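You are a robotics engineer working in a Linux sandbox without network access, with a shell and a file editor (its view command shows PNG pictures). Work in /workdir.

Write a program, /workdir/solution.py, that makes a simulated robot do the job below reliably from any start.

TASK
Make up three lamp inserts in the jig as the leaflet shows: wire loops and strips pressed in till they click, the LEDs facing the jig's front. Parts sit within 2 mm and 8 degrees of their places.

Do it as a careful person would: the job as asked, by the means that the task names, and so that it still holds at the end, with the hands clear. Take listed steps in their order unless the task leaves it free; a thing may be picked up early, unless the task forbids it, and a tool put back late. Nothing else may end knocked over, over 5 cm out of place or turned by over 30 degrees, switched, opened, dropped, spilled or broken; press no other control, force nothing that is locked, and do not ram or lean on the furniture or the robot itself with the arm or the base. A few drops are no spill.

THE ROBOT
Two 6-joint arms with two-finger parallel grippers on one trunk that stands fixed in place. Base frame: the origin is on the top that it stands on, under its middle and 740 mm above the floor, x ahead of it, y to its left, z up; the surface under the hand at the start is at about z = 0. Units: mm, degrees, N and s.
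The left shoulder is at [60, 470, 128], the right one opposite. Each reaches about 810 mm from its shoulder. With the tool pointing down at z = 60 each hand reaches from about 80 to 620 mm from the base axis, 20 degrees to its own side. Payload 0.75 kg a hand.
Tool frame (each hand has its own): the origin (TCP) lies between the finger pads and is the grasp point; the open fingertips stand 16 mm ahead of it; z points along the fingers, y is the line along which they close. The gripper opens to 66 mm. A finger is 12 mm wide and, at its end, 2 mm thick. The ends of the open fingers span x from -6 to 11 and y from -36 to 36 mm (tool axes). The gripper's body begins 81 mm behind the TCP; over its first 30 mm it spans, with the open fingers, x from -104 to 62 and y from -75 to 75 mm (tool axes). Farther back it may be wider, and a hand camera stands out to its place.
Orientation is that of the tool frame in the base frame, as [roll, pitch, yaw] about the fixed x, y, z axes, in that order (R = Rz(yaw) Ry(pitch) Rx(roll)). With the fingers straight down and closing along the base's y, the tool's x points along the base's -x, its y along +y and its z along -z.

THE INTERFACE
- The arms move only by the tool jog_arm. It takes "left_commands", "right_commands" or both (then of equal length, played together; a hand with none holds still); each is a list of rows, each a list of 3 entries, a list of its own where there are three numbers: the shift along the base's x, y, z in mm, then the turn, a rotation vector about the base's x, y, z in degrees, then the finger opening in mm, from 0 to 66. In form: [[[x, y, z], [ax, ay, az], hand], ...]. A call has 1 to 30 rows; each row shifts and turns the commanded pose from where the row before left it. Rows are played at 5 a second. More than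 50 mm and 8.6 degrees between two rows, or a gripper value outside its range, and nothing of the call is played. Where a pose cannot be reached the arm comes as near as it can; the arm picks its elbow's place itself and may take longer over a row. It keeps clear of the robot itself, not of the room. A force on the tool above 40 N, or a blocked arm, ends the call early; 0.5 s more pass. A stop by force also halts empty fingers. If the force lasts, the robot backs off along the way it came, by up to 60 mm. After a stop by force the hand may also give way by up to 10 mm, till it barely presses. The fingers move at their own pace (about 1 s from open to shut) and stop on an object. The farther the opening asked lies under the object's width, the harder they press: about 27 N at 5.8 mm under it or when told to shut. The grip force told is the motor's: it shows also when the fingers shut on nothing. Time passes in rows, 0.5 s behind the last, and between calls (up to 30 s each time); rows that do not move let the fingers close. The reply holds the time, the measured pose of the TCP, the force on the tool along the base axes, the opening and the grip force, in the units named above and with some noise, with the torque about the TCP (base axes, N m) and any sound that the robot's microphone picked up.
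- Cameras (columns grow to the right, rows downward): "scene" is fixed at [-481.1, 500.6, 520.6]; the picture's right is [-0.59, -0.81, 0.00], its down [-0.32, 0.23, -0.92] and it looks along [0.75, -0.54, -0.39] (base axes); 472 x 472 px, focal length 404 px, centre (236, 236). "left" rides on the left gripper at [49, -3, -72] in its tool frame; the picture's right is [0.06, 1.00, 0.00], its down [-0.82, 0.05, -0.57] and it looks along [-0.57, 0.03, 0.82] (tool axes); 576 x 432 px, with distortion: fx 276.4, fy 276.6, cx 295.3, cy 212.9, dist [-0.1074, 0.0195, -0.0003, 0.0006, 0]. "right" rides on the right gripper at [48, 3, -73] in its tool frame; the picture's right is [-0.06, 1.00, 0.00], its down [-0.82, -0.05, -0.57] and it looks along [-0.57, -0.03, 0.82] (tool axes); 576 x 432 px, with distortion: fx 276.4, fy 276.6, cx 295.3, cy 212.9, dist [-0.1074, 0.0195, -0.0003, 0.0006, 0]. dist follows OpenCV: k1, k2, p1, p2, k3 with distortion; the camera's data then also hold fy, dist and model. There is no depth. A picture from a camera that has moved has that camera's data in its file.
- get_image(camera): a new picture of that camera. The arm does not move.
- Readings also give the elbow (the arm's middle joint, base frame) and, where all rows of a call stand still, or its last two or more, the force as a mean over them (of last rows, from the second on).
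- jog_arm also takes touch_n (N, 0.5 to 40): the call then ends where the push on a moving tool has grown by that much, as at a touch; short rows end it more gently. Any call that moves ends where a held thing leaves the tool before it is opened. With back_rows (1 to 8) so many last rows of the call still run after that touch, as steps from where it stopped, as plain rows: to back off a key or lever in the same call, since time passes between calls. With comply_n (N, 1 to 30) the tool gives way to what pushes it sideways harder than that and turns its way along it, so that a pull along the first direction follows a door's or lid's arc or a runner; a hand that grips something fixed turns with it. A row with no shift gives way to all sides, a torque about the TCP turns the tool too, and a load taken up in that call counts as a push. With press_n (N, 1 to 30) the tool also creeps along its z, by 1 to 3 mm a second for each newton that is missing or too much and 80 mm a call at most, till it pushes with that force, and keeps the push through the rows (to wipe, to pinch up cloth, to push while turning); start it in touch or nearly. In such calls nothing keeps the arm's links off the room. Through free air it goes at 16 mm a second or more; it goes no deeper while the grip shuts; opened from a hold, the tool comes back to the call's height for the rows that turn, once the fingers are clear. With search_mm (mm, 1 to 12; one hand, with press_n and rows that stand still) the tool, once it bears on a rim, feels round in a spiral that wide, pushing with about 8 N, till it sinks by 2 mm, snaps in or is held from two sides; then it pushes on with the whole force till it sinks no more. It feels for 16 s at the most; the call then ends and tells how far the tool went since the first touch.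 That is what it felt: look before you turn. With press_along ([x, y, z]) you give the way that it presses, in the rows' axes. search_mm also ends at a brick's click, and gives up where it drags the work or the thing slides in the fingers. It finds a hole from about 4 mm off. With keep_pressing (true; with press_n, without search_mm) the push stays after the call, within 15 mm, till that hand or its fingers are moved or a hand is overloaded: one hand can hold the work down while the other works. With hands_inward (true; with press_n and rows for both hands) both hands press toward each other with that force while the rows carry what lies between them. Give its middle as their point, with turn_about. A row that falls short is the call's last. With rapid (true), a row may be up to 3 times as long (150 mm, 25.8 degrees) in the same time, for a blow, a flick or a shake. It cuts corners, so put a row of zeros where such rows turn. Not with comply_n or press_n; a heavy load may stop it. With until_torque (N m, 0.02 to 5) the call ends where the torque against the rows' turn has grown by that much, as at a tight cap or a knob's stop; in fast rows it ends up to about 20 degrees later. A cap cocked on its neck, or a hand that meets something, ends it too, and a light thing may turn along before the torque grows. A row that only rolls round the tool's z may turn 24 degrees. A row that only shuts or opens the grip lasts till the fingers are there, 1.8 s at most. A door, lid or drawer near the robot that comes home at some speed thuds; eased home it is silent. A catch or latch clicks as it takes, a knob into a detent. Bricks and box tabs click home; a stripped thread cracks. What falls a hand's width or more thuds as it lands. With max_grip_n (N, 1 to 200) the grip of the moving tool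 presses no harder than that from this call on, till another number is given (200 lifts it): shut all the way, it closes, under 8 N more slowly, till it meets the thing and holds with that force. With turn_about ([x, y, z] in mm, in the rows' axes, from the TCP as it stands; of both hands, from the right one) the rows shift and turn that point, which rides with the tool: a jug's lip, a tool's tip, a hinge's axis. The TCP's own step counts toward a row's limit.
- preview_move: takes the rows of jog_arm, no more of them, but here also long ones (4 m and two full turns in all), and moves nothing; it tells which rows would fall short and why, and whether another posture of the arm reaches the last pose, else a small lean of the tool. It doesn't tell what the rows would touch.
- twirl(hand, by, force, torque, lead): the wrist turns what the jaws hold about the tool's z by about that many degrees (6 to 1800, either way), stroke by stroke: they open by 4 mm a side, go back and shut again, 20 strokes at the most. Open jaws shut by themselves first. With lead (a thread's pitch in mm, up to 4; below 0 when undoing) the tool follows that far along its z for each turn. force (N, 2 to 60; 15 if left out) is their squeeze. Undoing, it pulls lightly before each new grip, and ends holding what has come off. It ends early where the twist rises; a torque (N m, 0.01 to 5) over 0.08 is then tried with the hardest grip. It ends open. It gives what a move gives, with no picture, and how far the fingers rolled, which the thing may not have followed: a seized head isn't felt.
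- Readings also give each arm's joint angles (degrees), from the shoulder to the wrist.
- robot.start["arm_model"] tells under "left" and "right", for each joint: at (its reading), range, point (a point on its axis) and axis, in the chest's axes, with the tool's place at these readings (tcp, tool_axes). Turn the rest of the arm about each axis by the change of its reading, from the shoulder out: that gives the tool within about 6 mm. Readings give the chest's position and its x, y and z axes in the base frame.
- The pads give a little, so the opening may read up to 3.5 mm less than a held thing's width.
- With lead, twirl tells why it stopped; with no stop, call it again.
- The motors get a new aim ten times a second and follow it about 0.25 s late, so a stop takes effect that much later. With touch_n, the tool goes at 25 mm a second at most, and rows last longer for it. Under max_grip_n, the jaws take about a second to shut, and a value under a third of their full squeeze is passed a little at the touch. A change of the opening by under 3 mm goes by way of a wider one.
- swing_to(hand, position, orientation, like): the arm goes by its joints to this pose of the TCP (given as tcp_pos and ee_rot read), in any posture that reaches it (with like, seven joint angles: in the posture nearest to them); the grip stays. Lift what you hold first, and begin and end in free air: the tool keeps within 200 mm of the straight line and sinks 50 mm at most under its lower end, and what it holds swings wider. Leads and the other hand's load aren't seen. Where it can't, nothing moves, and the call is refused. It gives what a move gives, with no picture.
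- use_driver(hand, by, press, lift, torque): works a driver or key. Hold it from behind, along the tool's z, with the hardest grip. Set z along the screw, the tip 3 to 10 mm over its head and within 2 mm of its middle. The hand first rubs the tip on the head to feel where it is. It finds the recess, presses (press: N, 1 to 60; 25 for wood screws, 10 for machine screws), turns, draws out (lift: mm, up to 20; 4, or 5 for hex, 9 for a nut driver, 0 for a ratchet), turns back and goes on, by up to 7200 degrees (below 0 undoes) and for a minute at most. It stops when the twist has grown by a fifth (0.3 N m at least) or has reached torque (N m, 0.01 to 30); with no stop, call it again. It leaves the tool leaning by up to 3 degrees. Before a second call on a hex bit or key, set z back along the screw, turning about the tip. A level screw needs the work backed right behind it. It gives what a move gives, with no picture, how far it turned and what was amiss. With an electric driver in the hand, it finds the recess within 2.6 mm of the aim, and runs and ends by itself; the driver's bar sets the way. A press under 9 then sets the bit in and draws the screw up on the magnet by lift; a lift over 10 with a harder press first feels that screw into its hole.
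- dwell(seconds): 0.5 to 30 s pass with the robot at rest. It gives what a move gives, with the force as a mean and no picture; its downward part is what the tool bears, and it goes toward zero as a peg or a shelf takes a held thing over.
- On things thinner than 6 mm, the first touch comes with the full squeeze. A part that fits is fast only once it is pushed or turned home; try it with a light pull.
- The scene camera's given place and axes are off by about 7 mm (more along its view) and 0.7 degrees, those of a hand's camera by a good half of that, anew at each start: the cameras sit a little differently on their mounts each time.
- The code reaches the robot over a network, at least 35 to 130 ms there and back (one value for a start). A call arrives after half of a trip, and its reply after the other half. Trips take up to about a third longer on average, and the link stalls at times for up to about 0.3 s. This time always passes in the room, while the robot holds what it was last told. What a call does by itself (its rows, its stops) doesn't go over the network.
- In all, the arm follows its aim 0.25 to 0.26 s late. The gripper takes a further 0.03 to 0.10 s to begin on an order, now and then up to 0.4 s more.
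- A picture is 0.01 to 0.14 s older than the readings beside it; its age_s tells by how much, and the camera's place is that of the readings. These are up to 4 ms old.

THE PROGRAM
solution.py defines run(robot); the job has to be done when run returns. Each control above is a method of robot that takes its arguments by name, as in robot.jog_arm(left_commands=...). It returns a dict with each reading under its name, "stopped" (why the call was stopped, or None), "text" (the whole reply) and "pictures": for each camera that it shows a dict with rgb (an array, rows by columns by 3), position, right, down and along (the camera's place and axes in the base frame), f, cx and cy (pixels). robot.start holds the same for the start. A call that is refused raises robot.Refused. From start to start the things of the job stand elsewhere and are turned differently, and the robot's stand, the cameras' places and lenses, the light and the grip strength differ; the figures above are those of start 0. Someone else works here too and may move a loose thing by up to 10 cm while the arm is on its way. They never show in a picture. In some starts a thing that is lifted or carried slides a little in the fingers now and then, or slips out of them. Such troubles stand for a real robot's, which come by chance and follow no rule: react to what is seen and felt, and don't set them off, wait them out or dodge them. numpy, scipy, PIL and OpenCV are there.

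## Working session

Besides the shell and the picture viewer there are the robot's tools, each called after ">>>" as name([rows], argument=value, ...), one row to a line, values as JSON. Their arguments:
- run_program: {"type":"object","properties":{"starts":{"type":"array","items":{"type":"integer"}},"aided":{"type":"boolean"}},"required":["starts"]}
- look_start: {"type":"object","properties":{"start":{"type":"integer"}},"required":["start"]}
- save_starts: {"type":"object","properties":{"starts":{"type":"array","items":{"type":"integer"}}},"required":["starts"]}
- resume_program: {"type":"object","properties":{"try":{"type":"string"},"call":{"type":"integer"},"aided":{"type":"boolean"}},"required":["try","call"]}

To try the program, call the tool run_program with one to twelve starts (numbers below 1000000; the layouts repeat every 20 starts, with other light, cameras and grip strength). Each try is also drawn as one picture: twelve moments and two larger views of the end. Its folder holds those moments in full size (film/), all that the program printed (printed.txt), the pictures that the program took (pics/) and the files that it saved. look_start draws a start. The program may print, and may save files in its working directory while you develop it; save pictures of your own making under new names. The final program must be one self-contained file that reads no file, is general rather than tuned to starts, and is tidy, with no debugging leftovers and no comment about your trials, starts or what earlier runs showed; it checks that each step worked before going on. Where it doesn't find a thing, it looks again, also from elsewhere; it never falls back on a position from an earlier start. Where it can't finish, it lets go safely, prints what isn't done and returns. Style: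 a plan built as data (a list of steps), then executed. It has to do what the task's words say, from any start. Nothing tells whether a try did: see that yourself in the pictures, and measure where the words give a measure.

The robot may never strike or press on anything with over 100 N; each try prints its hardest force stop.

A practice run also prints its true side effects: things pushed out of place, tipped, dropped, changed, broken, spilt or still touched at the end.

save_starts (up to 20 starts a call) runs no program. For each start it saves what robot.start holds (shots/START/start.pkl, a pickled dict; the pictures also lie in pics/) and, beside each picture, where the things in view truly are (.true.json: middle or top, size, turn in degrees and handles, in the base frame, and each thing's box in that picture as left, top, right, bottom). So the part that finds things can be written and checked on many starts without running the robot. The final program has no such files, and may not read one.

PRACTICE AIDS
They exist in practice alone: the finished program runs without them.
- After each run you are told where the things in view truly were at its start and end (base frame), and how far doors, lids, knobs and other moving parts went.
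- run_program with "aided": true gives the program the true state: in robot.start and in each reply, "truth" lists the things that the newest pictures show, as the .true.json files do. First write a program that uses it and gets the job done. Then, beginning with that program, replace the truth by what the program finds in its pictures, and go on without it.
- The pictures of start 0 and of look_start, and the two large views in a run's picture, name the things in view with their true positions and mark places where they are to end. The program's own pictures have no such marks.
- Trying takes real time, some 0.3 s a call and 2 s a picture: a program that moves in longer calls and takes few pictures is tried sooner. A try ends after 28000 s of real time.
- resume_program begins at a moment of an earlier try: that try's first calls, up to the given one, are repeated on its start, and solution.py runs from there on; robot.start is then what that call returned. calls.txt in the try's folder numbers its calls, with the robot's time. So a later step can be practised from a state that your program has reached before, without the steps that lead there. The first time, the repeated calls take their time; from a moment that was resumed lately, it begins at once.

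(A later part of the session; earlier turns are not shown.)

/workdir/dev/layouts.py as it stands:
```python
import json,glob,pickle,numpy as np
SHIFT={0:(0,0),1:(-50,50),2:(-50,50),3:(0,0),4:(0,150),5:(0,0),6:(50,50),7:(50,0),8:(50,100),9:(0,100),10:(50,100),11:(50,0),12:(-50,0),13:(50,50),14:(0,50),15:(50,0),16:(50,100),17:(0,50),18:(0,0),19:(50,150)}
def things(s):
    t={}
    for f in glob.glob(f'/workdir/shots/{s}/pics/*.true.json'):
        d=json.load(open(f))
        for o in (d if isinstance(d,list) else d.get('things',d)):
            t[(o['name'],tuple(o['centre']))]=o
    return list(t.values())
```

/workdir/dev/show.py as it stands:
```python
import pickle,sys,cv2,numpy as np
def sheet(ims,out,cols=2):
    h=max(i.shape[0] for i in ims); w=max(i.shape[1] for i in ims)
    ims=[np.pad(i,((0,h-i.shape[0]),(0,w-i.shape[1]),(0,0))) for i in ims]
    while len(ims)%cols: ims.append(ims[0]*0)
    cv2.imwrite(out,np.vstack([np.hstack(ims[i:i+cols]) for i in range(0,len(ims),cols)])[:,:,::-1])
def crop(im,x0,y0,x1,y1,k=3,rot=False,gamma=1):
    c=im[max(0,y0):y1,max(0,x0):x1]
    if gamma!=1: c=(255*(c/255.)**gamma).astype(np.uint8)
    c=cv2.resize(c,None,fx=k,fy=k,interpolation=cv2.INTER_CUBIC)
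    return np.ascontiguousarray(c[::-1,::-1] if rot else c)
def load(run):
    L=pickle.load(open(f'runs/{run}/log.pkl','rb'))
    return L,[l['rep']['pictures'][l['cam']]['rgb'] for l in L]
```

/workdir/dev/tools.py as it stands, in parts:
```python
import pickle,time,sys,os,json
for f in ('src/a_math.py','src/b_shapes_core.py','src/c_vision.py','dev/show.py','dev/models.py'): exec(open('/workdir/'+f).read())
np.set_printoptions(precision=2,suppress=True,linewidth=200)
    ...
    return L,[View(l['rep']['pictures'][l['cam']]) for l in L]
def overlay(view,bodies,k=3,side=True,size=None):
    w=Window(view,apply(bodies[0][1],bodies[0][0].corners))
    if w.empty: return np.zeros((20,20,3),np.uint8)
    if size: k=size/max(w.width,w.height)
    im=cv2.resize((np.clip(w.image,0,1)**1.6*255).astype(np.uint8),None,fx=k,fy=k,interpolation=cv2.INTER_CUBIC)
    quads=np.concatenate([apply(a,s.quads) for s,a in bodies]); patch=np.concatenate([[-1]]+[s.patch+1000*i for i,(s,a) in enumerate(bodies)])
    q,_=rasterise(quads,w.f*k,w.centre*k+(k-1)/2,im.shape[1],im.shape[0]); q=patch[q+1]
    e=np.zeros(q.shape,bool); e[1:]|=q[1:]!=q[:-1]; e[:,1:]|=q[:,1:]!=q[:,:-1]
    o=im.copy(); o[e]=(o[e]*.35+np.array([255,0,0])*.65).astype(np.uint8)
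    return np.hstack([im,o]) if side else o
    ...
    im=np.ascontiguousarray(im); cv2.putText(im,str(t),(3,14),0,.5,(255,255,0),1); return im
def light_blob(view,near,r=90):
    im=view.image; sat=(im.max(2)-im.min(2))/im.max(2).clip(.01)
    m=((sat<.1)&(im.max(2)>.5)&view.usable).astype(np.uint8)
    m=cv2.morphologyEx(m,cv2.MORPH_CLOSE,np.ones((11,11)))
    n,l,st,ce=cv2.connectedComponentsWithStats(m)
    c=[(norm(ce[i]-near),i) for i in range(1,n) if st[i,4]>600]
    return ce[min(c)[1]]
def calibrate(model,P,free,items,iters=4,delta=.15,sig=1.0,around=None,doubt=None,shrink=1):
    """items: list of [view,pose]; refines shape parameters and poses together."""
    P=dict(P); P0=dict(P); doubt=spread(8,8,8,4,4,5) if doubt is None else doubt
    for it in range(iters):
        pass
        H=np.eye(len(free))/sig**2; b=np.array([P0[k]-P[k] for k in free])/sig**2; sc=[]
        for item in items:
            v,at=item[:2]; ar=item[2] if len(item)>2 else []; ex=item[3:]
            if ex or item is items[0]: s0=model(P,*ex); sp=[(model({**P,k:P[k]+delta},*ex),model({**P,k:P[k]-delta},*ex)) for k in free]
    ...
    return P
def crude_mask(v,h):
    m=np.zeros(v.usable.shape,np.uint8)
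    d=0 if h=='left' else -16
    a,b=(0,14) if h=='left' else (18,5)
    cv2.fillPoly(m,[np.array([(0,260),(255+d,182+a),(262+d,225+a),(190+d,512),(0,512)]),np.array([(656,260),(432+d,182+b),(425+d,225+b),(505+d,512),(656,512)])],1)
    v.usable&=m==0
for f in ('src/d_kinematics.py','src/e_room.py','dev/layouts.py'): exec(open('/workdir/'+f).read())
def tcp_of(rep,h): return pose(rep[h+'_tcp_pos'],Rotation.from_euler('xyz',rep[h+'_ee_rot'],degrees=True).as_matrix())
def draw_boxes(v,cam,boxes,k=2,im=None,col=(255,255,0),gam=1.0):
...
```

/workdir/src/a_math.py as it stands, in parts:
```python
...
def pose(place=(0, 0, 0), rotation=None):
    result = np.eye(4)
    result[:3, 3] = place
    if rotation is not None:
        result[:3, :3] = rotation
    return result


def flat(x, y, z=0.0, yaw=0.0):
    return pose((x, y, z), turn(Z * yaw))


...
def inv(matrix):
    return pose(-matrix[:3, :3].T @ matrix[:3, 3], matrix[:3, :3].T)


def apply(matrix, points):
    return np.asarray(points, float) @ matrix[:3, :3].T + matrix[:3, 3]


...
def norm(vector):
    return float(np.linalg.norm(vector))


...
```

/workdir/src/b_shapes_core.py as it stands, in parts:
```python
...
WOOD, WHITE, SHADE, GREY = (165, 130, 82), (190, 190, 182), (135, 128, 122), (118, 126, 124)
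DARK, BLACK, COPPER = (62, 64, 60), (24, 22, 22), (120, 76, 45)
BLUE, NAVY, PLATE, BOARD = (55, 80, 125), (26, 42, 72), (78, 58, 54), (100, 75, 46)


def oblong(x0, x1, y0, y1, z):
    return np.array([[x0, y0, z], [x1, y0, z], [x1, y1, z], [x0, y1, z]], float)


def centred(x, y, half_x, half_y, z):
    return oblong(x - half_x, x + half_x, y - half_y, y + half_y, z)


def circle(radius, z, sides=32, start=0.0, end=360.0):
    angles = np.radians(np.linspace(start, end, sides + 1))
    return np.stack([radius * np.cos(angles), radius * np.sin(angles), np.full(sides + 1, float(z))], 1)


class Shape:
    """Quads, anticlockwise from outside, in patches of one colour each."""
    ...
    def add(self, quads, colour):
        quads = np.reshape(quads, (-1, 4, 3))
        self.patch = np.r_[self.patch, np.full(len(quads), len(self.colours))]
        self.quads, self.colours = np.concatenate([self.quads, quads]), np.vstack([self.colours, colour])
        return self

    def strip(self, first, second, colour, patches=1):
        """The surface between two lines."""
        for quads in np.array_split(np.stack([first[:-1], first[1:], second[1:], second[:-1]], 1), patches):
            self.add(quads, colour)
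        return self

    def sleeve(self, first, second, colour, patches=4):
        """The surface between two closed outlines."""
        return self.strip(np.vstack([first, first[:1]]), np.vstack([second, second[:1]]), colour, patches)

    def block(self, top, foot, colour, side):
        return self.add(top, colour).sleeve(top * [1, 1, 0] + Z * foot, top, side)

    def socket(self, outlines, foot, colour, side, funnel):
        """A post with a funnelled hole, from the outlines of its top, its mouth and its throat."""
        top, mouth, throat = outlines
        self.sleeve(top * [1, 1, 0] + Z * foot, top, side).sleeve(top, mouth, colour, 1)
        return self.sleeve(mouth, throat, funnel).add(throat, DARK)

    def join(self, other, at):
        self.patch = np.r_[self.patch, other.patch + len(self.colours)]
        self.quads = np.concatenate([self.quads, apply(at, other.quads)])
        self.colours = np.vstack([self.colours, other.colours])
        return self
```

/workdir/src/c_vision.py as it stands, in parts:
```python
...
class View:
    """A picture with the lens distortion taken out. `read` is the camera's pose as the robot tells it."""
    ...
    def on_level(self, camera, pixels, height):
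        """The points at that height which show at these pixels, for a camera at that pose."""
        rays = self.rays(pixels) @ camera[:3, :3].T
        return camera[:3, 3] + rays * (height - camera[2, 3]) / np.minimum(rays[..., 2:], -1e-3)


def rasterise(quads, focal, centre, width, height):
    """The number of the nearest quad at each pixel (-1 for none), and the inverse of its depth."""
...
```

>>> run_program(starts=[1], aided=true)

```text
start 1: the program ran to its end; ended at 38 s after 22 calls; force stops 0; side effects: none; picture: runs/007_start1/film.png
truly, at the start (base frame, mm): switch cap middle [329.0, 74.0, 11.0], turned -2.0 degrees; switch cap middle [93.0, -14.0, 11.0], turned 83.0 degrees; switch cap middle [230.0, 325.0, 11.0], turned 64.0 degrees; wire loop middle [189.0, -179.0, 24.0], turned -90.0 degrees; wire loop middle [189.0, -224.0, 24.0], turned -90.0 degrees; light strip middle [317.0, 398.0, 156.0], turned 180.0 degrees; wire loop middle [189.0, -269.0, 24.0], turned -90.0 degrees; wire loop middle [241.0, -179.0, 24.0], turned -90.0 degrees; light strip middle [317.0, 340.0, 156.0], turned 180.0 degrees; wire loop middle [241.0, -224.0, 24.0], turned -90.0 degrees; wire loop middle [241.0, -271.0, 24.0], turned -90.0 degrees; light strip middle [317.0, 282.0, 156.0], turned 180.0 degrees; led stick middle [307.0, -482.0, 44.0], turned -90.0 degrees; battery middle [263.0, -482.0, 35.0], turned -90.0 degrees; led stick middle [307.0, -530.0, 44.0], turned -90.0 degrees; battery middle [263.0, -530.0, 35.0], turned -90.0 degrees
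truly, at the end (base frame, mm): switch cap middle [329.0, 74.0, 11.0], turned -2.0 degrees; switch cap middle [93.0, -14.0, 11.0], turned 83.0 degrees; switch cap middle [230.0, 325.0, 11.0], turned 64.0 degrees; wire loop middle [189.0, -179.0, 24.0], turned -90.0 degrees; wire loop middle [189.0, -224.0, 24.0], turned -90.0 degrees; light strip middle [317.0, 398.0, 156.0], turned 180.0 degrees; wire loop middle [189.0, -269.0, 24.0], turned -90.0 degrees; wire loop middle [241.0, -179.0, 24.0], turned -90.0 degrees; light strip middle [317.0, 340.0, 156.0], turned 180.0 degrees; wire loop middle [241.0, -224.0, 24.0], turned -90.0 degrees; wire loop middle [241.0, -271.0, 24.0], turned -90.0 degrees; light strip middle [317.0, 282.0, 156.0], turned 180.0 degrees; insert leaflet middle [485.0, -47.0, 133.0], turned -94.0 degrees
left anchor [-0.03  0.14  0.15  0.1  -0.09 -0.01] 0.8
right anchor [0.05 0.23 0.04 0.04 0.04 0.05] 1.7
rise 10 [ 0.2 -0.1 -6.7]
rise 10 [ 0.8 -0.9 -5.5]
('left', -60, 340, 10, 0) 5 0.11 [ 0.41 -0.33 -0.25 -0.6  -0.42 -0.21] 7.8
('left', -40, 380, 30, 150) 15 0.13 [-0.17  0.06  0.35  0.56  0.09  0.23] 12.7
('left', -10, 260, 0, 45) 12 0.12 [ 0.18 -0.08 -0.24 -0.69  0.25  0.31] 17.6
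('left', -50, 320, 0, -45) 6 0.08 [ 0.6   0.21  0.3   0.23 -0.16  0.59] 20.4
('left', 0, 260, 30, -150) 5 0.11 [ 0.1  -0.58 -0.32 -0.65  0.02  0.43] 25.7
('right', 60, 330, 10, 0) 5 0.07 [ 0.07  0.08 -0.18 -0.29 -0.    0.4 ] 28.5
('right', 40, 260, 0, 0) 5 0.06 [ 0.42 -0.4   0.13  0.33 -0.03 -0.15] 30.3
('right', 30, 380, 30, -150) 13 0.14 [-0.17  0.11  0.28 -0.32  0.04 -0.11] 35.4
('right', 70, 380, 15, -150) 12 0.1 [-0.74  0.09  0.09  0.56 -0.23 -0.5 ] 38.2
calls 23 pics 9 wall 48 cpu 2
```

```bash
cd /workdir; cat >> dev/tools.py <<'E'
def shots_of(run):
    import glob
    L=pickle.load(open(glob.glob(f'/workdir/runs/{run}*/log.pkl')[0],'rb'))
    return L,[(k['camera'],r['pictures'][k['camera']],r.get('truth')) for n,k,r in L if n=='get_image']
E
cat > /tmp/a.py <<'E'
exec(open('dev/tools.py').read())
L,S=shots_of('007')
sheet([s[1]['rgb'] for s in S],'view/a.png',3)
print({k:v for k,v in S[0][1].items() if k!='rgb'}); print(L[1][2]['text'])
E
python /tmp/a.py
```

```text
{'position': array([197.1, 226.3, 417. ]), 'right': array([ 0.83,  0.55, -0.02]), 'down': array([ 0.4 , -0.57,  0.72]), 'along': array([ 0.39, -0.61, -0.69]), 'f': 276.4, 'cx': 295.3, 'cy': 212.9, 'fy': 276.6, 'dist': array([-0.11,  0.02, -0.  ,  0.  ,  0.  ]), 'model': 'radial', 'age_s': 0.044}
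time_s: 0.8
left_tcp_pos: [396.2, 469.1, 260.3]
left_ee_rot: [179.9, -1.3, 179.5]
left_ft_force: [0.5, 0.5, 3.5]
left_moment: [-0.04, -0.05, 0.01]
left_gripper_width: 66.0
left_finger_force: 0.1
left_joint angles: [0.2, -3.3, 0.0, 87.7, -0.1, 96.9, -0.4]
left_elbow: [102.1, 470.0, 430.9]
right_tcp_pos: [347.5, -331.3, 269.3]
right_ee_rot: [-179.7, -1.2, -179.9]
right_ft_force: [-0.5, 0.1, -1.4]
right_moment: [-0.01, -0.09, -0.09]
right_gripper_width: 66.0
right_finger_force: 0.0
right_joint angles: [25.6, -6.4, 0.0, 89.5, 0.3, 98.2, 25.6]
right_elbow: [82.8, -459.0, 433.0]
chest position: [0.1, -0.2, 127.9]
chest axes: [[1.0, 0.0, 0.0], [0.0, 1.0, 0.0], [0.0, 0.0, 1.0]]
```

View /workdir/view/a.png

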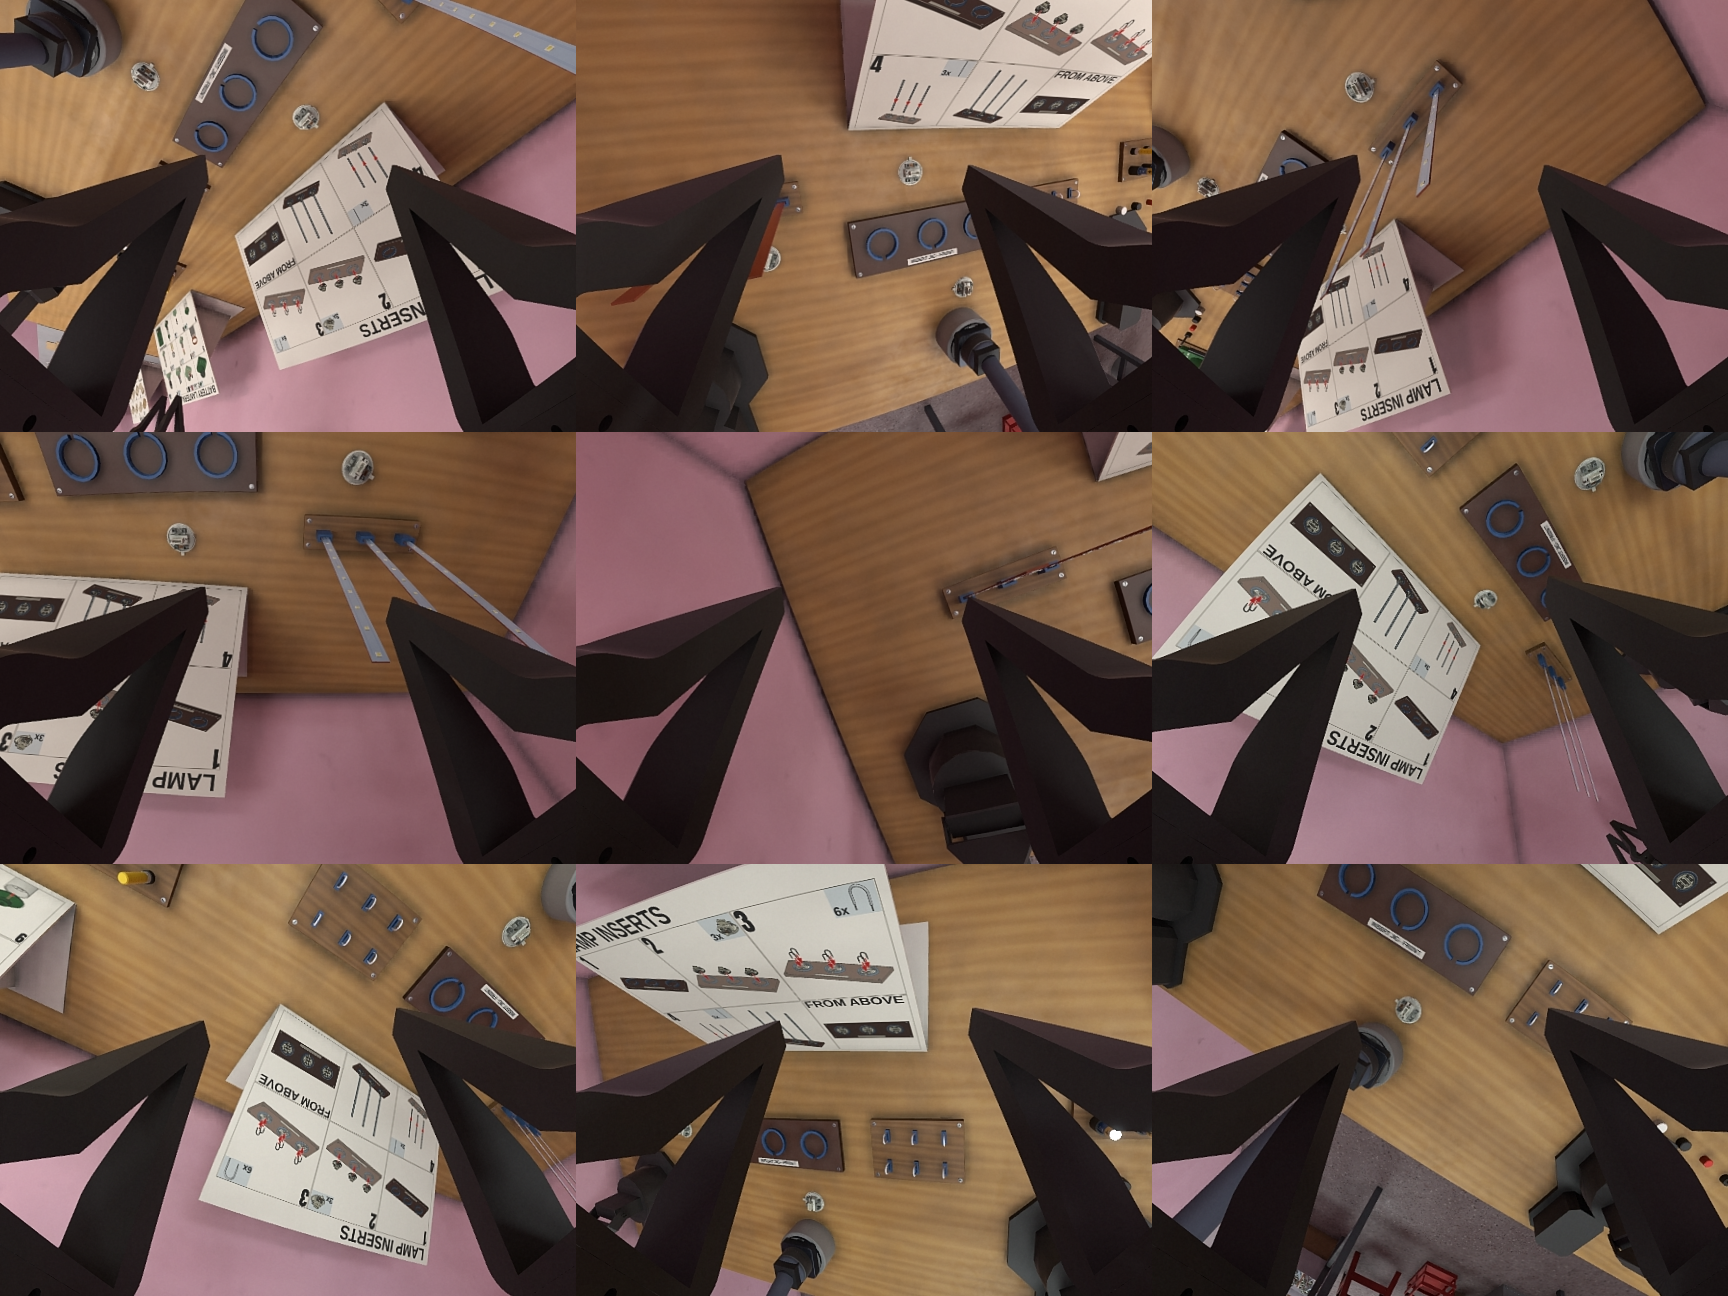

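>>> run_program(starts=[0,2,9,11,12,14,19], aided=true)

```text
start 0: the program ran to its end; ended at 40 s after 22 calls; force stops 0; side effects: none; picture: runs/008_start0/film.png
truly, at the start (base frame, mm): switch cap middle [193.0, 202.0, 11.0], turned -19.0 degrees; switch cap middle [97.0, 8.0, 11.0], turned 22.0 degrees; switch cap middle [232.0, 391.0, 11.0], turned -173.0 degrees; wire loop middle [239.0, -229.0, 24.0], turned -90.0 degrees; light strip middle [367.0, 348.0, 156.0], turned 180.0 degrees; wire loop middle [291.0, -229.0, 24.0], turned -90.0 degrees; light strip middle [367.0, 290.0, 156.0], turned 180.0 degrees; wire loop middle [291.0, -274.0, 24.0], turned -90.0 degrees; wire loop middle [291.0, -321.0, 24.0], turned -90.0 degrees; light strip middle [367.0, 232.0, 156.0], turned 180.0 degrees; led stick middle [357.0, -532.0, 44.0], turned -90.0 degrees; insert leaflet middle [498.0, -73.0, 133.0], turned -74.0 degrees; battery middle [313.0, -532.0, 35.0], turned -90.0 degrees; led stick middle [357.0, -580.0, 44.0], turned -90.0 degrees; battery middle [313.0, -580.0, 35.0], turned -90.0 degrees; white knob middle [220.0, -510.0, 8.0], turned -90.0 degrees
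truly, at the end (base frame, mm): switch cap middle [193.0, 202.0, 11.0], turned -19.0 degrees; switch cap middle [97.0, 8.0, 11.0], turned 22.0 degrees; switch cap middle [232.0, 391.0, 11.0], turned -173.0 degrees; light strip middle [367.0, 348.0, 156.0], turned 180.0 degrees; wire loop middle [291.0, -229.0, 24.0], turned -90.0 degrees; light strip middle [367.0, 290.0, 156.0], turned 180.0 degrees; wire loop middle [291.0, -274.0, 24.0], turned -90.0 degrees; wire loop middle [291.0, -321.0, 24.0], turned -90.0 degrees; light strip middle [367.0, 232.0, 156.0], turned 180.0 degrees; insert leaflet middle [498.0, -73.0, 133.0], turned -74.0 degrees
left anchor [0.02 0.59 0.05 0.09 0.2  0.05] 0.8
right anchor [ 0.    0.31 -0.02  0.12  0.09  0.  ] 1.7
rise 30 [ -0.1  -1.8 -12.8]
rise 10 [ 0.3 -1.4 -7.3]
('left', -60, 340, 10, 0) 12 0.1 [ 0.03 -0.33 -1.15  0.22  0.08 -0.02] 8.8
('left', -40, 380, 30, 150) 11 0.12 [-0.3  -0.31  0.48 -0.29 -0.25 -0.62] 13.8
('left', -10, 260, 0, 45) 10 0.12 [ 0.24 -0.5   0.34  0.31  0.15  0.76] 18.7
('left', -50, 320, 0, -45) 7 0.11 [ 0.17  0.06  0.25 -0.54  0.05  0.06] 21.6
('left', 0, 260, 30, -150) 5 0.1 [-0.21 -0.24 -0.61  0.42 -0.05 -0.04] 26.9
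('right', 60, 330, 10, 0) 5 0.08 [-0.1  -0.11 -0.13 -0.22 -0.26  0.05] 29.8
('right', 40, 260, 0, 0) 5 0.05 [ 0.62  0.17 -0.79  0.44  0.61 -0.21] 31.7
('right', 30, 380, 30, -150) 28 0.13 [-0.4   0.69 -0.44 -0.16 -0.02  0.17] 37.0
('right', 70, 380, 15, -150) 5 0.09 [ 0.62 -0.31  0.63 -0.7  -0.13  1.03] 39.7
calls 23 pics 9 wall 71 cpu 2

start 2: the program ran to its end; ended at 38 s after 22 calls; force stops 0; side effects: none; picture: runs/008_start2/film.png
truly, at the start (base frame, mm): switch cap middle [397.0, 291.0, 11.0], turned 128.0 degrees; switch cap middle [99.0, 306.0, 11.0], turned -38.0 degrees; switch cap middle [92.0, 127.0, 11.0], turned 89.0 degrees; wire loop middle [189.0, -179.0, 24.0], turned -90.0 degrees; wire loop middle [189.0, -224.0, 24.0], turned -90.0 degrees; light strip middle [317.0, 398.0, 156.0], turned 180.0 degrees; wire loop middle [189.0, -269.0, 24.0], turned -90.0 degrees; wire loop middle [241.0, -179.0, 24.0], turned -90.0 degrees; light strip middle [317.0, 340.0, 156.0], turned 180.0 degrees; wire loop middle [241.0, -224.0, 24.0], turned -90.0 degrees; wire loop middle [241.0, -271.0, 24.0], turned -90.0 degrees; light strip middle [317.0, 282.0, 156.0], turned 180.0 degrees; insert leaflet middle [466.0, -102.0, 133.0], turned -81.0 degrees; led stick middle [307.0, -482.0, 44.0], turned -90.0 degrees; battery middle [263.0, -482.0, 35.0], turned -90.0 degrees; led stick middle [307.0, -530.0, 44.0], turned -90.0 degrees
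truly, at the end (base frame, mm): switch cap middle [397.0, 291.0, 11.0], turned 128.0 degrees; switch cap middle [99.0, 306.0, 11.0], turned -38.0 degrees; switch cap middle [92.0, 127.0, 11.0], turned 89.0 degrees; wire loop middle [189.0, -179.0, 24.0], turned -90.0 degrees; wire loop middle [189.0, -224.0, 24.0], turned -90.0 degrees; light strip middle [317.0, 398.0, 156.0], turned 180.0 degrees; wire loop middle [189.0, -269.0, 24.0], turned -90.0 degrees; wire loop middle [241.0, -179.0, 24.0], turned -90.0 degrees; light strip middle [317.0, 340.0, 156.0], turned 180.0 degrees; wire loop middle [241.0, -224.0, 24.0], turned -90.0 degrees; wire loop middle [241.0, -271.0, 24.0], turned -90.0 degrees; light strip middle [317.0, 282.0, 156.0], turned 180.0 degrees; insert leaflet middle [466.0, -102.0, 133.0], turned -81.0 degrees
left anchor [ 0.    0.32  0.27 -0.08 -0.1  -0.02] 0.8
right anchor [ 0.02  0.14  0.14 -0.1  -0.08 -0.01] 1.7
rise 20 [ 1.2 -1.8 -9.7]
rise 10 [ 0.3  0.6 -5. ]
('left', -60, 340, 10, 0) 5 0.09 [ 0.1  -0.32 -0.5   0.14  0.32 -0.17] 7.7
('left', -40, 380, 30, 150) 13 0.12 [-0.25  0.07 -0.4  -0.44  0.22 -0.09] 12.3
('left', -10, 260, 0, 45) 12 0.1 [-0.26 -0.67  0.69  0.46 -0.44  0.11] 17.2
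('left', -50, 320, 0, -45) 7 0.1 [-0.13  0.36 -0.09 -0.62  0.01 -0.27] 20.1
('left', 0, 260, 30, -150) 5 0.11 [ 0.11 -0.48  0.07  0.29 -0.01  0.2 ] 25.4
('right', 60, 330, 10, 0) 4 0.06 [-0.08 -0.2   0.37  0.2  -0.68  0.06] 28.1
('right', 40, 260, 0, 0) 5 0.06 [ 0.29  0.43 -1.02 -0.55  0.5   0.18] 29.9
('right', 30, 380, 30, -150) 16 0.12 [0.37 0.11 0.29 0.53 0.19 0.66] 35.0
('right', 70, 380, 15, -150) 10 0.09 [-0.09 -0.35  0.38 -0.5   0.1  -0.24] 37.6
calls 23 pics 9 wall 72 cpu 2

start 9: the program ran to its end; ended at 38 s after 22 calls; force stops 0; side effects: none; picture: runs/008_start9/film.png
truly, at the start (base frame, mm): switch cap middle [468.0, 431.0, 11.0], turned -90.0 degrees; switch cap middle [190.0, 415.0, 11.0], turned 179.0 degrees; light strip middle [367.0, 448.0, 156.0], turned 180.0 degrees; wire loop middle [291.0, -129.0, 24.0], turned -90.0 degrees; light strip middle [367.0, 394.0, 156.0], turned -180.0 degrees; wire loop middle [291.0, -174.0, 24.0], turned -90.0 degrees; wire loop middle [291.0, -221.0, 24.0], turned -90.0 degrees; light strip middle [367.0, 332.0, 156.0], turned -180.0 degrees; led stick middle [357.0, -432.0, 44.0], turned -90.0 degrees; insert leaflet middle [546.0, 138.0, 133.0], turned -90.0 degrees; battery middle [313.0, -432.0, 35.0], turned -90.0 degrees; led stick middle [357.0, -480.0, 44.0], turned -90.0 degrees; battery middle [313.0, -480.0, 35.0], turned -90.0 degrees; led stick middle [357.0, -528.0, 44.0], turned -90.0 degrees; battery middle [313.0, -528.0, 35.0], turned -90.0 degrees
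truly, at the end (base frame, mm): switch cap middle [148.0, 154.0, 11.0], turned 15.0 degrees; switch cap middle [468.0, 431.0, 11.0], turned -90.0 degrees; switch cap middle [190.0, 415.0, 11.0], turned 179.0 degrees; light strip middle [367.0, 448.0, 156.0], turned 180.0 degrees; light strip middle [367.0, 394.0, 156.0], turned -180.0 degrees; wire loop middle [291.0, -221.0, 24.0], turned -90.0 degrees; light strip middle [367.0, 332.0, 156.0], turned -180.0 degrees
left anchor [-0.03  0.16  0.97 -0.06 -0.49  0.06] 0.8
right anchor [ 0.02  0.26 -0.01  0.03  0.11  0.02] 1.6
rise 30 [  1.3   0.2 -10.2]
rise 10 [-0.4 -0.9 -6.6]
('left', -60, 340, 10, 0) 5 0.08 [-0.38  0.13 -1.21 -0.08  0.47 -0.69] 8.5
('left', -40, 380, 30, 150) 11 0.13 [ 0.47  0.09 -0.52  0.09  0.43  0.7 ] 13.3
('left', -10, 260, 0, 45) 15 0.12 [ 0.14 -0.28 -0.09  0.15 -0.06  0.5 ] 18.2
('left', -50, 320, 0, -45) 6 0.08 [ 0.05  0.23  0.21 -0.46  0.13  0.37] 20.9
('left', 0, 260, 30, -150) 6 0.13 [-0.39 -0.4  -0.35  0.44  0.26 -0.19] 26.1
('right', 60, 330, 10, 0) 5 0.06 [-0.01  0.19 -0.58 -0.32 -0.21  0.52] 28.9
('right', 40, 260, 0, 0) 5 0.05 [ 0.45 -0.2   0.    0.43  0.1  -0.08] 30.6
('right', 30, 380, 30, -150) 13 0.12 [-0.32  0.25  0.11 -0.53  0.   -0.25] 35.6
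('right', 70, 380, 15, -150) 8 0.09 [-0.38 -0.02  0.31  0.56 -0.25 -0.33] 38.2
calls 23 pics 9 wall 73 cpu 2

start 11: the program ran to its end; ended at 39 s after 22 calls; force stops 0; side effects: none; picture: runs/008_start11/film.png
truly, at the start (base frame, mm): switch cap middle [564.0, 252.0, 11.0], turned 65.0 degrees; switch cap middle [415.0, 70.0, 11.0], turned 17.0 degrees; switch cap middle [183.0, -50.0, 11.0], turned 122.0 degrees; wire loop middle [289.0, -229.0, 24.0], turned -90.0 degrees; wire loop middle [289.0, -274.0, 24.0], turned -90.0 degrees; light strip middle [417.0, 348.0, 156.0], turned 180.0 degrees; wire loop middle [289.0, -319.0, 24.0], turned -90.0 degrees; wire loop middle [341.0, -229.0, 24.0], turned -90.0 degrees; light strip middle [417.0, 290.0, 156.0], turned 180.0 degrees; wire loop middle [341.0, -274.0, 24.0], turned -90.0 degrees; wire loop middle [341.0, -321.0, 24.0], turned -90.0 degrees; light strip middle [417.0, 232.0, 156.0], turned 180.0 degrees; led stick middle [407.0, -532.0, 44.0], turned -90.0 degrees; battery middle [363.0, -532.0, 35.0], turned -90.0 degrees; white knob middle [270.0, -510.0, 8.0], turned -90.0 degrees; led stick middle [407.0, -580.0, 44.0], turned -90.0 degrees
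truly, at the end (base frame, mm): switch cap middle [564.0, 252.0, 11.0], turned 65.0 degrees; switch cap middle [415.0, 70.0, 11.0], turned 17.0 degrees; switch cap middle [183.0, -50.0, 11.0], turned 122.0 degrees; wire loop middle [289.0, -229.0, 24.0], turned -90.0 degrees; wire loop middle [289.0, -274.0, 24.0], turned -90.0 degrees; light strip middle [417.0, 348.0, 156.0], turned 180.0 degrees; wire loop middle [289.0, -319.0, 24.0], turned -90.0 degrees; wire loop middle [341.0, -229.0, 24.0], turned -90.0 degrees; light strip middle [417.0, 290.0, 156.0], turned 180.0 degrees; wire loop middle [341.0, -274.0, 24.0], turned -90.0 degrees; wire loop middle [341.0, -321.0, 24.0], turned -90.0 degrees; light strip middle [417.0, 232.0, 156.0], turned 180.0 degrees
left anchor [ 0.03  0.42  0.12 -0.01 -0.04 -0.07] 0.8
right anchor [-0.03  0.18  0.12  0.11 -0.02 -0.03] 1.7
rise 30 [ -0.3  -1.3 -13. ]
rise 10 [ 0.1 -0.7 -6.3]
('left', -60, 340, 10, 0) 12 0.09 [ 0.43 -0.34 -0.92  0.06 -0.03  0.24] 8.4
('left', -40, 380, 30, 150) 12 0.12 [-0.35 -0.19  0.32 -0.22 -0.18  0.07] 13.1
('left', -10, 260, 0, 45) 18 0.15 [-0.11  0.16 -0.32 -0.08  0.09  0.06] 18.0
('left', -50, 320, 0, -45) 6 0.12 [ 0.59  0.1   0.18 -0.07  0.22  0.36] 21.0
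('left', 0, 260, 30, -150) 6 0.14 [-0.23 -0.79  0.06  0.25 -0.21  0.02] 26.3
('right', 60, 330, 10, 0) 5 0.07 [-0.13  0.28 -0.57  0.24 -0.01  0.42] 29.1
('right', 40, 260, 0, 0) 5 0.06 [ 0.75 -0.66  0.8  -0.33 -0.44  0.03] 31.0
('right', 30, 380, 30, -150) 14 0.13 [-0.59  0.34 -0.53  0.29  0.59 -0.47] 36.0
('right', 70, 380, 15, -150) 5 0.08 [-0.39 -0.13  0.65 -0.11 -0.63  0.01] 38.9
calls 23 pics 9 wall 80 cpu 2

start 12: the program ran to its end; ended at 38 s after 22 calls; force stops 0; side effects: none; picture: runs/008_start12/film.png
truly, at the start (base frame, mm): switch cap middle [232.0, 406.0, 11.0], turned -134.0 degrees; switch cap middle [427.0, 254.0, 11.0], turned 134.0 degrees; switch cap middle [-15.0, 329.0, 11.0], turned -173.0 degrees; wire loop middle [189.0, -229.0, 24.0], turned -90.0 degrees; wire loop middle [189.0, -274.0, 24.0], turned -90.0 degrees; light strip middle [317.0, 348.0, 156.0], turned 180.0 degrees; wire loop middle [189.0, -319.0, 24.0], turned -90.0 degrees; light strip middle [317.0, 290.0, 156.0], turned 180.0 degrees; wire loop middle [241.0, -274.0, 24.0], turned -90.0 degrees; wire loop middle [241.0, -321.0, 24.0], turned -90.0 degrees; light strip middle [317.0, 232.0, 156.0], turned 180.0 degrees; insert leaflet middle [483.0, -133.0, 133.0], turned -82.0 degrees; led stick middle [307.0, -532.0, 44.0], turned -90.0 degrees; battery middle [263.0, -532.0, 35.0], turned -90.0 degrees; led stick middle [307.0, -580.0, 44.0], turned -90.0 degrees; battery middle [263.0, -580.0, 35.0], turned -90.0 degrees
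truly, at the end (base frame, mm): switch cap middle [232.0, 406.0, 11.0], turned -134.0 degrees; switch cap middle [427.0, 254.0, 11.0], turned 134.0 degrees; switch cap middle [-15.0, 329.0, 11.0], turned -173.0 degrees; wire loop middle [189.0, -229.0, 24.0], turned -90.0 degrees; wire loop middle [189.0, -274.0, 24.0], turned -90.0 degrees; light strip middle [317.0, 348.0, 156.0], turned 180.0 degrees; wire loop middle [189.0, -319.0, 24.0], turned -90.0 degrees; light strip middle [317.0, 290.0, 156.0], turned 180.0 degrees; wire loop middle [241.0, -274.0, 24.0], turned -90.0 degrees; wire loop middle [241.0, -321.0, 24.0], turned -90.0 degrees; light strip middle [317.0, 232.0, 156.0], turned 180.0 degrees; insert leaflet middle [483.0, -133.0, 133.0], turned -82.0 degrees
left anchor [-0.    0.48  0.23  0.    0.01 -0.09] 0.9
right anchor [ 0.13  0.06  0.21  0.03 -0.17  0.13] 1.6
rise 30 [  0.8  -1.9 -13.3]
rise 10 [-0.5 -1.2 -5.4]
('left', -60, 340, 10, 0) 5 0.1 [ 0.42 -0.21 -1.03  0.02  0.24 -0.08] 8.1
('left', -40, 380, 30, 150) 19 0.13 [-0.37 -0.29  0.34  0.21 -0.24 -0.14] 12.9
('left', -10, 260, 0, 45) 11 0.13 [-0.48  0.04 -0.33 -0.23  0.08  0.33] 17.7
('left', -50, 320, 0, -45) 7 0.09 [ 0.51  0.05 -0.01  0.31 -0.03 -0.37] 20.4
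('left', 0, 260, 30, -150) 5 0.14 [-0.65 -0.58  0.07 -0.19  0.14 -0.13] 25.6
('right', 60, 330, 10, 0) 6 0.08 [-0.04  0.34 -0.37  0.3  -0.07  0.12] 28.4
('right', 40, 260, 0, 0) 5 0.06 [ 0.6  -0.15 -0.29 -0.54  0.35  0.19] 30.1
('right', 30, 380, 30, -150) 23 0.14 [ 0.12  0.01  0.3   0.22 -0.16  0.42] 35.1
('right', 70, 380, 15, -150) 5 0.08 [-0.54 -0.31  0.45  0.22 -0.12 -0.45] 37.5
calls 23 pics 9 wall 76 cpu 2

start 14: the program ran to its end; ended at 38 s after 22 calls; force stops 0; side effects: none; picture: runs/008_start14/film.png
truly, at the start (base frame, mm): switch cap middle [99.0, 11.0, 11.0], turned 110.0 degrees; wire loop middle [239.0, -179.0, 24.0], turned -90.0 degrees; wire loop middle [239.0, -224.0, 24.0], turned -90.0 degrees; light strip middle [367.0, 398.0, 156.0], turned 180.0 degrees; wire loop middle [239.0, -269.0, 24.0], turned -90.0 degrees; wire loop middle [291.0, -179.0, 24.0], turned -90.0 degrees; light strip middle [367.0, 340.0, 156.0], turned 180.0 degrees; wire loop middle [291.0, -224.0, 24.0], turned -90.0 degrees; wire loop middle [291.0, -271.0, 24.0], turned -90.0 degrees; light strip middle [367.0, 282.0, 156.0], turned 180.0 degrees; insert leaflet middle [498.0, -27.0, 133.0], turned -92.0 degrees; led stick middle [357.0, -482.0, 44.0], turned -90.0 degrees; battery middle [313.0, -482.0, 35.0], turned -90.0 degrees; led stick middle [357.0, -530.0, 44.0], turned -90.0 degrees
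truly, at the end (base frame, mm): switch cap middle [551.0, 240.0, 11.0], turned -71.0 degrees; switch cap middle [99.0, 11.0, 11.0], turned 110.0 degrees; switch cap middle [128.0, 176.0, 11.0], turned 56.0 degrees; wire loop middle [239.0, -179.0, 24.0], turned -90.0 degrees; wire loop middle [239.0, -224.0, 24.0], turned -90.0 degrees; light strip middle [367.0, 398.0, 156.0], turned 180.0 degrees; wire loop middle [239.0, -269.0, 24.0], turned -90.0 degrees; wire loop middle [291.0, -179.0, 24.0], turned -90.0 degrees; light strip middle [367.0, 340.0, 156.0], turned 180.0 degrees; wire loop middle [291.0, -224.0, 24.0], turned -90.0 degrees; wire loop middle [291.0, -271.0, 24.0], turned -90.0 degrees; light strip middle [367.0, 282.0, 156.0], turned 180.0 degrees; insert leaflet middle [498.0, -27.0, 133.0], turned -92.0 degrees
left anchor [ 0.03  0.75  0.01  0.03  0.18 -0.05] 0.8
right anchor [-0.02  0.28  0.14  0.06 -0.11 -0.03] 1.6
rise 30 [  0.3  -3.9 -10.4]
rise 10 [ 0.9  0.8 -5.1]
('left', -60, 340, 10, 0) 5 0.09 [ 0.18 -0.63 -0.4   0.43  0.24 -0.51] 8.4
('left', -40, 380, 30, 150) 14 0.13 [-0.25 -0.47  0.68 -0.09 -0.07  0.01] 13.2
('left', -10, 260, 0, 45) 11 0.12 [ 0.33 -0.22 -0.12 -0.24 -0.15  0.94] 17.9
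('left', -50, 320, 0, -45) 7 0.11 [ 0.41  0.68 -0.44  0.31  0.18  0.24] 20.7
('left', 0, 260, 30, -150) 6 0.13 [-0.43 -0.83 -0.18 -0.32  0.44  0.02] 25.9
('right', 60, 330, 10, 0) 6 0.08 [-0.08 -0.26  0.46  0.18 -0.29  0.16] 28.6
('right', 40, 260, 0, 0) 5 0.06 [-0.38 -0.05 -0.47 -0.22  0.22 -0.46] 30.3
('right', 30, 380, 30, -150) 25 0.13 [0.14 0.15 0.22 0.38 0.08 0.32] 35.3
('right', 70, 380, 15, -150) 12 0.09 [-0.38  0.07  0.17 -0.31 -0.46 -0.82] 37.8
calls 23 pics 9 wall 78 cpu 2

start 19: the program ran to its end; ended at 38 s after 22 calls; force stops 0; side effects: none; picture: runs/008_start19/film.png
truly, at the start (base frame, mm): switch cap middle [180.0, 257.0, 11.0], turned 104.0 degrees; switch cap middle [296.0, 370.0, 11.0], turned -103.0 degrees; switch cap middle [213.0, 420.0, 11.0], turned -174.0 degrees; wire loop middle [289.0, -79.0, 24.0], turned -90.0 degrees; wire loop middle [289.0, -124.0, 24.0], turned -90.0 degrees; light strip middle [417.0, 498.0, 156.0], turned 180.0 degrees; wire loop middle [289.0, -169.0, 24.0], turned -90.0 degrees; wire loop middle [341.0, -79.0, 24.0], turned -90.0 degrees; light strip middle [417.0, 440.0, 156.0], turned 180.0 degrees; wire loop middle [341.0, -124.0, 24.0], turned -90.0 degrees; wire loop middle [341.0, -171.0, 24.0], turned -90.0 degrees; light strip middle [417.0, 382.0, 156.0], turned 180.0 degrees; insert leaflet middle [544.0, 81.0, 133.0], turned -100.0 degrees; battery middle [363.0, -382.0, 35.0], turned -90.0 degrees; led stick middle [407.0, -382.0, 44.0], turned -90.0 degrees; white knob middle [270.0, -360.0, 8.0], turned -90.0 degrees
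truly, at the end (base frame, mm): switch cap middle [180.0, 257.0, 11.0], turned 104.0 degrees; switch cap middle [296.0, 370.0, 11.0], turned -103.0 degrees; switch cap middle [213.0, 420.0, 11.0], turned -174.0 degrees; wire loop middle [289.0, -79.0, 24.0], turned -90.0 degrees; wire loop middle [289.0, -124.0, 24.0], turned -90.0 degrees; light strip middle [417.0, 498.0, 156.0], turned 180.0 degrees; wire loop middle [289.0, -169.0, 24.0], turned -90.0 degrees; wire loop middle [341.0, -79.0, 24.0], turned -90.0 degrees; light strip middle [417.0, 440.0, 156.0], turned 180.0 degrees; wire loop middle [341.0, -124.0, 24.0], turned -90.0 degrees; wire loop middle [341.0, -171.0, 24.0], turned -90.0 degrees; light strip middle [417.0, 382.0, 156.0], turned 180.0 degrees; battery middle [363.0, -382.0, 35.0], turned -90.0 degrees
left anchor [0.03 0.29 0.21 0.02 0.   0.03] 0.8
right anchor [-0.02  0.32  0.18 -0.01 -0.01 -0.03] 1.6
rise 20 [ 1.2 -1.3 -8.5]
rise 20 [  2.2   3.2 -10.1]
('left', -60, 340, 10, 0) 11 0.09 [-0.1  -0.54  0.07  0.32 -0.03 -0.52] 8.2
('left', -40, 380, 30, 150) 14 0.14 [-0.01  0.28 -0.46 -0.52  0.2   0.11] 13.0
('left', -10, 260, 0, 45) 19 0.11 [-0.29 -0.53  0.06  0.69 -0.03  0.38] 17.7
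('left', -50, 320, 0, -45) 6 0.1 [ 0.28  0.42  0.14 -0.54  0.22  0.07] 20.4
('left', 0, 260, 30, -150) 5 0.14 [-0.65 -0.5  -0.26  0.71  0.17 -0.37] 25.6
('right', 60, 330, 10, 0) 5 0.09 [ 0.06 -0.57 -0.31 -0.35  0.38  0.67] 28.4
('right', 40, 260, 0, 0) 5 0.06 [ 0.73 -0.43  0.17  0.33 -0.35 -0.14] 30.1
('right', 30, 380, 30, -150) 16 0.15 [-0.15  0.23  0.03 -0.47 -0.14  0.41] 35.0
('right', 70, 380, 15, -150) 6 0.08 [-0.08 -0.51  1.16  0.66 -0.44 -0.3 ] 37.5
calls 23 pics 9 wall 74 cpu 2
```

```bash
cd /workdir; cat > src/b_shapes_parts.py <<'E'


def cap_shape():
    """Origin under the middle of the disc, x toward the tab."""
    shape = Shape()
    profile = ((21, 0), (21, 1.86), (19.75, 1.86), (19.75, 3.76), (18.41, 3.76), (18.41, 1.36), (0, 1.36))
    for outer, inner, colour in zip(profile, profile[1:], (SHADE, WHITE, SHADE, WHITE, GREY, GREY)):
        shape.strip(circle(*outer), circle(*inner), colour, 4 if inner[0] else 1)
    shape.block(centred(0, 0, 6.48, 12.76, 12.54), 1.36, WHITE, SHADE)
    tower = [centred(0, 0, 3.18, 7.59, TOWER_TOP), centred(0, 0, 2.4, 6.81, TOWER_TOP), centred(0, 0, 1, 5.35, 19.24)]
    shape.socket(tower, 12.54, WHITE, SHADE, SHADE)
    for x, y in itertools.product((POST_X, -POST_X), (6.95, -6.95)):
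        post = [centred(x, y, half, half, z) for half, z in ((2.85, POST_TOP), (2.23, POST_TOP), (0.72, 7.92))]
        shape.socket(post, 1.36, GREY, DARK, (85, 90, 88))
    shape.block(oblong(19.8, 25.31, -2.46, 2.46, 3.8), 0, WHITE, SHADE)
    shape.block(oblong(9.1, 14.3, -3.97, 3.97, 4.93), 1.36, COPPER, DARK)
    shape.add([centred(3.5, 10.89, 1.5, 0.3, 12.6), centred(3.5, 10.89, 0.3, 1.5, 12.6)], DARK)
    shape.add([centred(0, y, 2.4, 0.3, 12.6) for y in (7.81, -7.81)], DARK)
    return shape.add([centred(0, y, 2.29, 1.71, 12.6) for y in (11.05, -11.05)], (110, 100, 96))


def loop_shape():
    """Origin between the tips of the pins, z up, y from leg to leg."""
    def wire(path, radius):
        along = np.gradient(path, axis=0)
        across = np.cross(along / np.linalg.norm(along, axis=1, keepdims=True), X)
        section = circle(radius, 0, 8)[None]
        rings = path[:, None] + section[..., :1] * X + section[..., 1:2] * across[:, None]
        return np.stack([rings[:-1, :-1], rings[:-1, 1:], rings[1:, 1:], rings[1:, :-1]], 2)

    arch = [(0, 7.05 * x, 17.36 + 6.68 * y) for x, y, _ in circle(1, 0, 10, 0, 180)]
    body = wire(np.array([(0, 7.05, 5), (0, 7.05, 16.4), *arch, (0, -7.05, 16.4), (0, -7.05, 5)]), 0.95)
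    shape = Shape()
    for part in np.split(body, (2, 5, 9, 12)):
        shape.add(part, (185, 183, 180))
    for y in (7.05, -7.05):
        shape.add(wire(np.array([(0, y, 0), (0, y, 5.0)]), 0.5), (110, 105, 100))
    return shape


def strip_shape():
    """Origin in the middle of the lower end, z up, the LEDs toward x."""
    shape = Shape().block(centred(0, 0, 0.9, 5, STRIP_LENGTH), 0, RUST, STEEL)
    shape.colours[[1, 3, 4]] = RUST
    return shape


def jig_shape():
    """Origin in the middle ring, on the plate; the front is toward -x."""
    def outline(radius, z):
        line = circle(radius, z, 17, -170, 170)
        line[[0, -1], 1] = -3.84, 3.84
        return line

    lines = [outline(*corner) for corner in ((27.2, 0), (27.2, 6.48), (23.53, 6.48), (21.59, 4.04), (21.59, 0))]
    ring = Shape()
    for outer, inner, colour, patches in zip(lines, lines[1:], (NAVY, BLUE, BLUE, NAVY), (4, 2, 6, 4)):
        ring.strip(outer, inner, colour, patches)
    ring.add([lines[n][0] for n in (0, 1, 2, 4)], NAVY).add([lines[n][-1] for n in (4, 2, 1, 0)], NAVY)
    shape = Shape().block(oblong(-52, 43.7, -139.8, 139.8, 0), -BOARD_TOP, PLATE, (40, 25, 20))
    shape.add(oblong(-48.6, -37.4, -48.2, 48.2, 0.2), (170, 168, 160))
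    for seat in RINGS:
        shape.join(ring, pose(seat[:3, 3]))
    return shape


def rack_shape(board, holder, slot, height, seats):
    """Origin in the middle of the board's top."""
    shape = Shape().block(centred(0, 0, *board, 0), -BOARD_TOP, BOARD, (60, 42, 22))
    top, mouth = centred(0, 0, *holder, height), centred(0, 0, *slot, height)
    for seat in seats:
        shape.join(Shape().sleeve(top * [1, 1, 0], top, (36, 54, 90)).sleeve(top, mouth, BLUE, 1).add(mouth, NAVY), seat)
    return shape


def finger_shape(opening):
    """Both fingers, in the tool's frame."""
    tip, middle, root = oblong(-1.5, 6.8, 0, 0.8, 16), oblong(-12.5, 14.5, 1.2, 11, -14), oblong(-22, 24, 3, 22, -55)
    finger = Shape().add(tip, BLACK).sleeve(middle, tip, BLACK).sleeve(root, middle, BLACK)
    finger.sleeve(oblong(-22, 22, 3.5, 22, -75), root, BLACK)
    knuckle = circle(8.5, 0, 12)[::-1][:, [0, 2, 1]] + (23, 3, -55)
    finger.strip(knuckle, knuckle + 19 * Y, BLACK).strip(0 * knuckle + (23, 3, -55), knuckle, BLACK)
    shape = Shape().join(finger, pose(Y * opening / 2))
    finger.quads = (finger.quads * [1, -1, 1])[:, ::-1]
    return shape.join(finger, pose(-Y * opening / 2))
E
python - <<'E'
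import re
s=open('/workdir/src/b_shapes_core.py').read()
s=s.replace("BLUE, NAVY, PLATE, BOARD = (55, 80, 125), (26, 42, 72), (78, 58, 54), (100, 75, 46)\n","""BLUE, NAVY, PLATE, BOARD = (55, 80, 125), (26, 42, 72), (78, 58, 54), (100, 75, 46)
STEEL, RUST = (135, 140, 160), (105, 48, 28)

BOARD_TOP, POST_X, POST_TOP, TOWER_TOP, STRIP_LENGTH = 12.0, 11.92, 9.74, 21.2, 288.0
RINGS = [flat(0, y, 0, 180) for y in (-90, 0, 90)]
LOOP_HOLDERS = [flat(x, y, 0, 90) for x in (-26, 26) for y in (-45, 0, 45)]
STRIP_HOLDERS = [flat(0, y, 0, 180) for y in (58, 0, -58)]
""")
open('/workdir/src/b_shapes_core.py','w').write(s)
E
cat > dev/lib.py <<'E'
import pickle,time,sys,os,json,glob
for f in sorted(glob.glob('/workdir/src/*.py')): exec(compile(open(f).read(),f,'exec'))
for f in ('dev/show.py','dev/layouts.py'): exec(open('/workdir/'+f).read())
np.set_printoptions(precision=2,suppress=True,linewidth=200)
t=open('/workdir/dev/tools.py').read()
exec(t[t.index('def overlay'):t.index('def light_blob')]); exec(t[t.index('def calibrate'):t.index('def crude_mask')]); exec(t[t.index('def tcp_of'):])
E
cat > /tmp/a.py <<'E'
exec(open('dev/lib.py').read())
ims=[]
for run,i in (('007',3),('008_start0',0),('008_start0',6),('008_start2',2),('008_start9',3),('008_start11',7),('008_start12',3),('008_start14',6),('008_start19',0),('008_start19',2)):
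    L,S=shots_of(run); h,shot,_=S[i]; v=View(shot)
    M=inv(tcp_of(L[0][2],h))@View(L[0][2]['pictures'][h]).read
    q,_=rasterise(apply(inv(M),finger_shape(66).quads),v.f,v.centre,*v.size)
    v.usable&=cv2.dilate((q>=0).astype(np.uint8),np.ones((21,21),np.uint8))==0
    im=np.log(cv2.GaussianBlur(v.image,(0,0),1)+.02); r,g,b=im.transpose(2,0,1)
    px=np.stack(np.meshgrid(np.arange(v.size[0]),np.arange(v.size[1])),-1); P=v.on_level(v.read,px,0)
    ok=v.usable&(P[...,0]>-40)&(P[...,0]<600)&(abs(P[...,1])<560)
    tint=b-r; w=ok&(tint<np.percentile(tint[ok],30)); ref=np.median(im[w],0); print(run,np.exp(2*ref)*255)
    r,g,b=(im-ref).transpose(2,0,1); tint=b-r; green=g-(r+b)/2
    f=lambda x,a,c:np.clip((x-a)/(c-a),0,1)
    blue=f(tint,.42,.6)*f(b,-.15,0); pale=f(tint,.08,.2)*f(tint,.6,.45)*f(green,-.13,-.09)*f(b,.1,.25); wood=f(tint,.15,.08)*f(r,-.6,-.45)
    ims+=[cv2.resize(x,None,fx=.7,fy=.7,interpolation=cv2.INTER_AREA) for x in((v.image**2*255).clip(0,255).astype(np.uint8),(np.dstack([wood*.5+pale*.5,pale,blue])*255*v.usable[...,None]).astype(np.uint8))]
sheet(ims,'view/a.png',4)
E
python /tmp/a.py
```

```text
007 [116.28  78.96  50.37]
008_start0 [117.52  83.2   54.54]
008_start0 [175.12 125.89  77.12]
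008_start2 [126.98  94.61  65.26]
008_start9 [134.25  94.73  60.58]
008_start11 [144.61 110.44  69.67]
008_start12 [120.99  81.7   50.54]
008_start14 [136.25 105.88  66.74]
008_start19 [149.2  117.54  79.56]
008_start19 [122.6   95.06  65.13]
```

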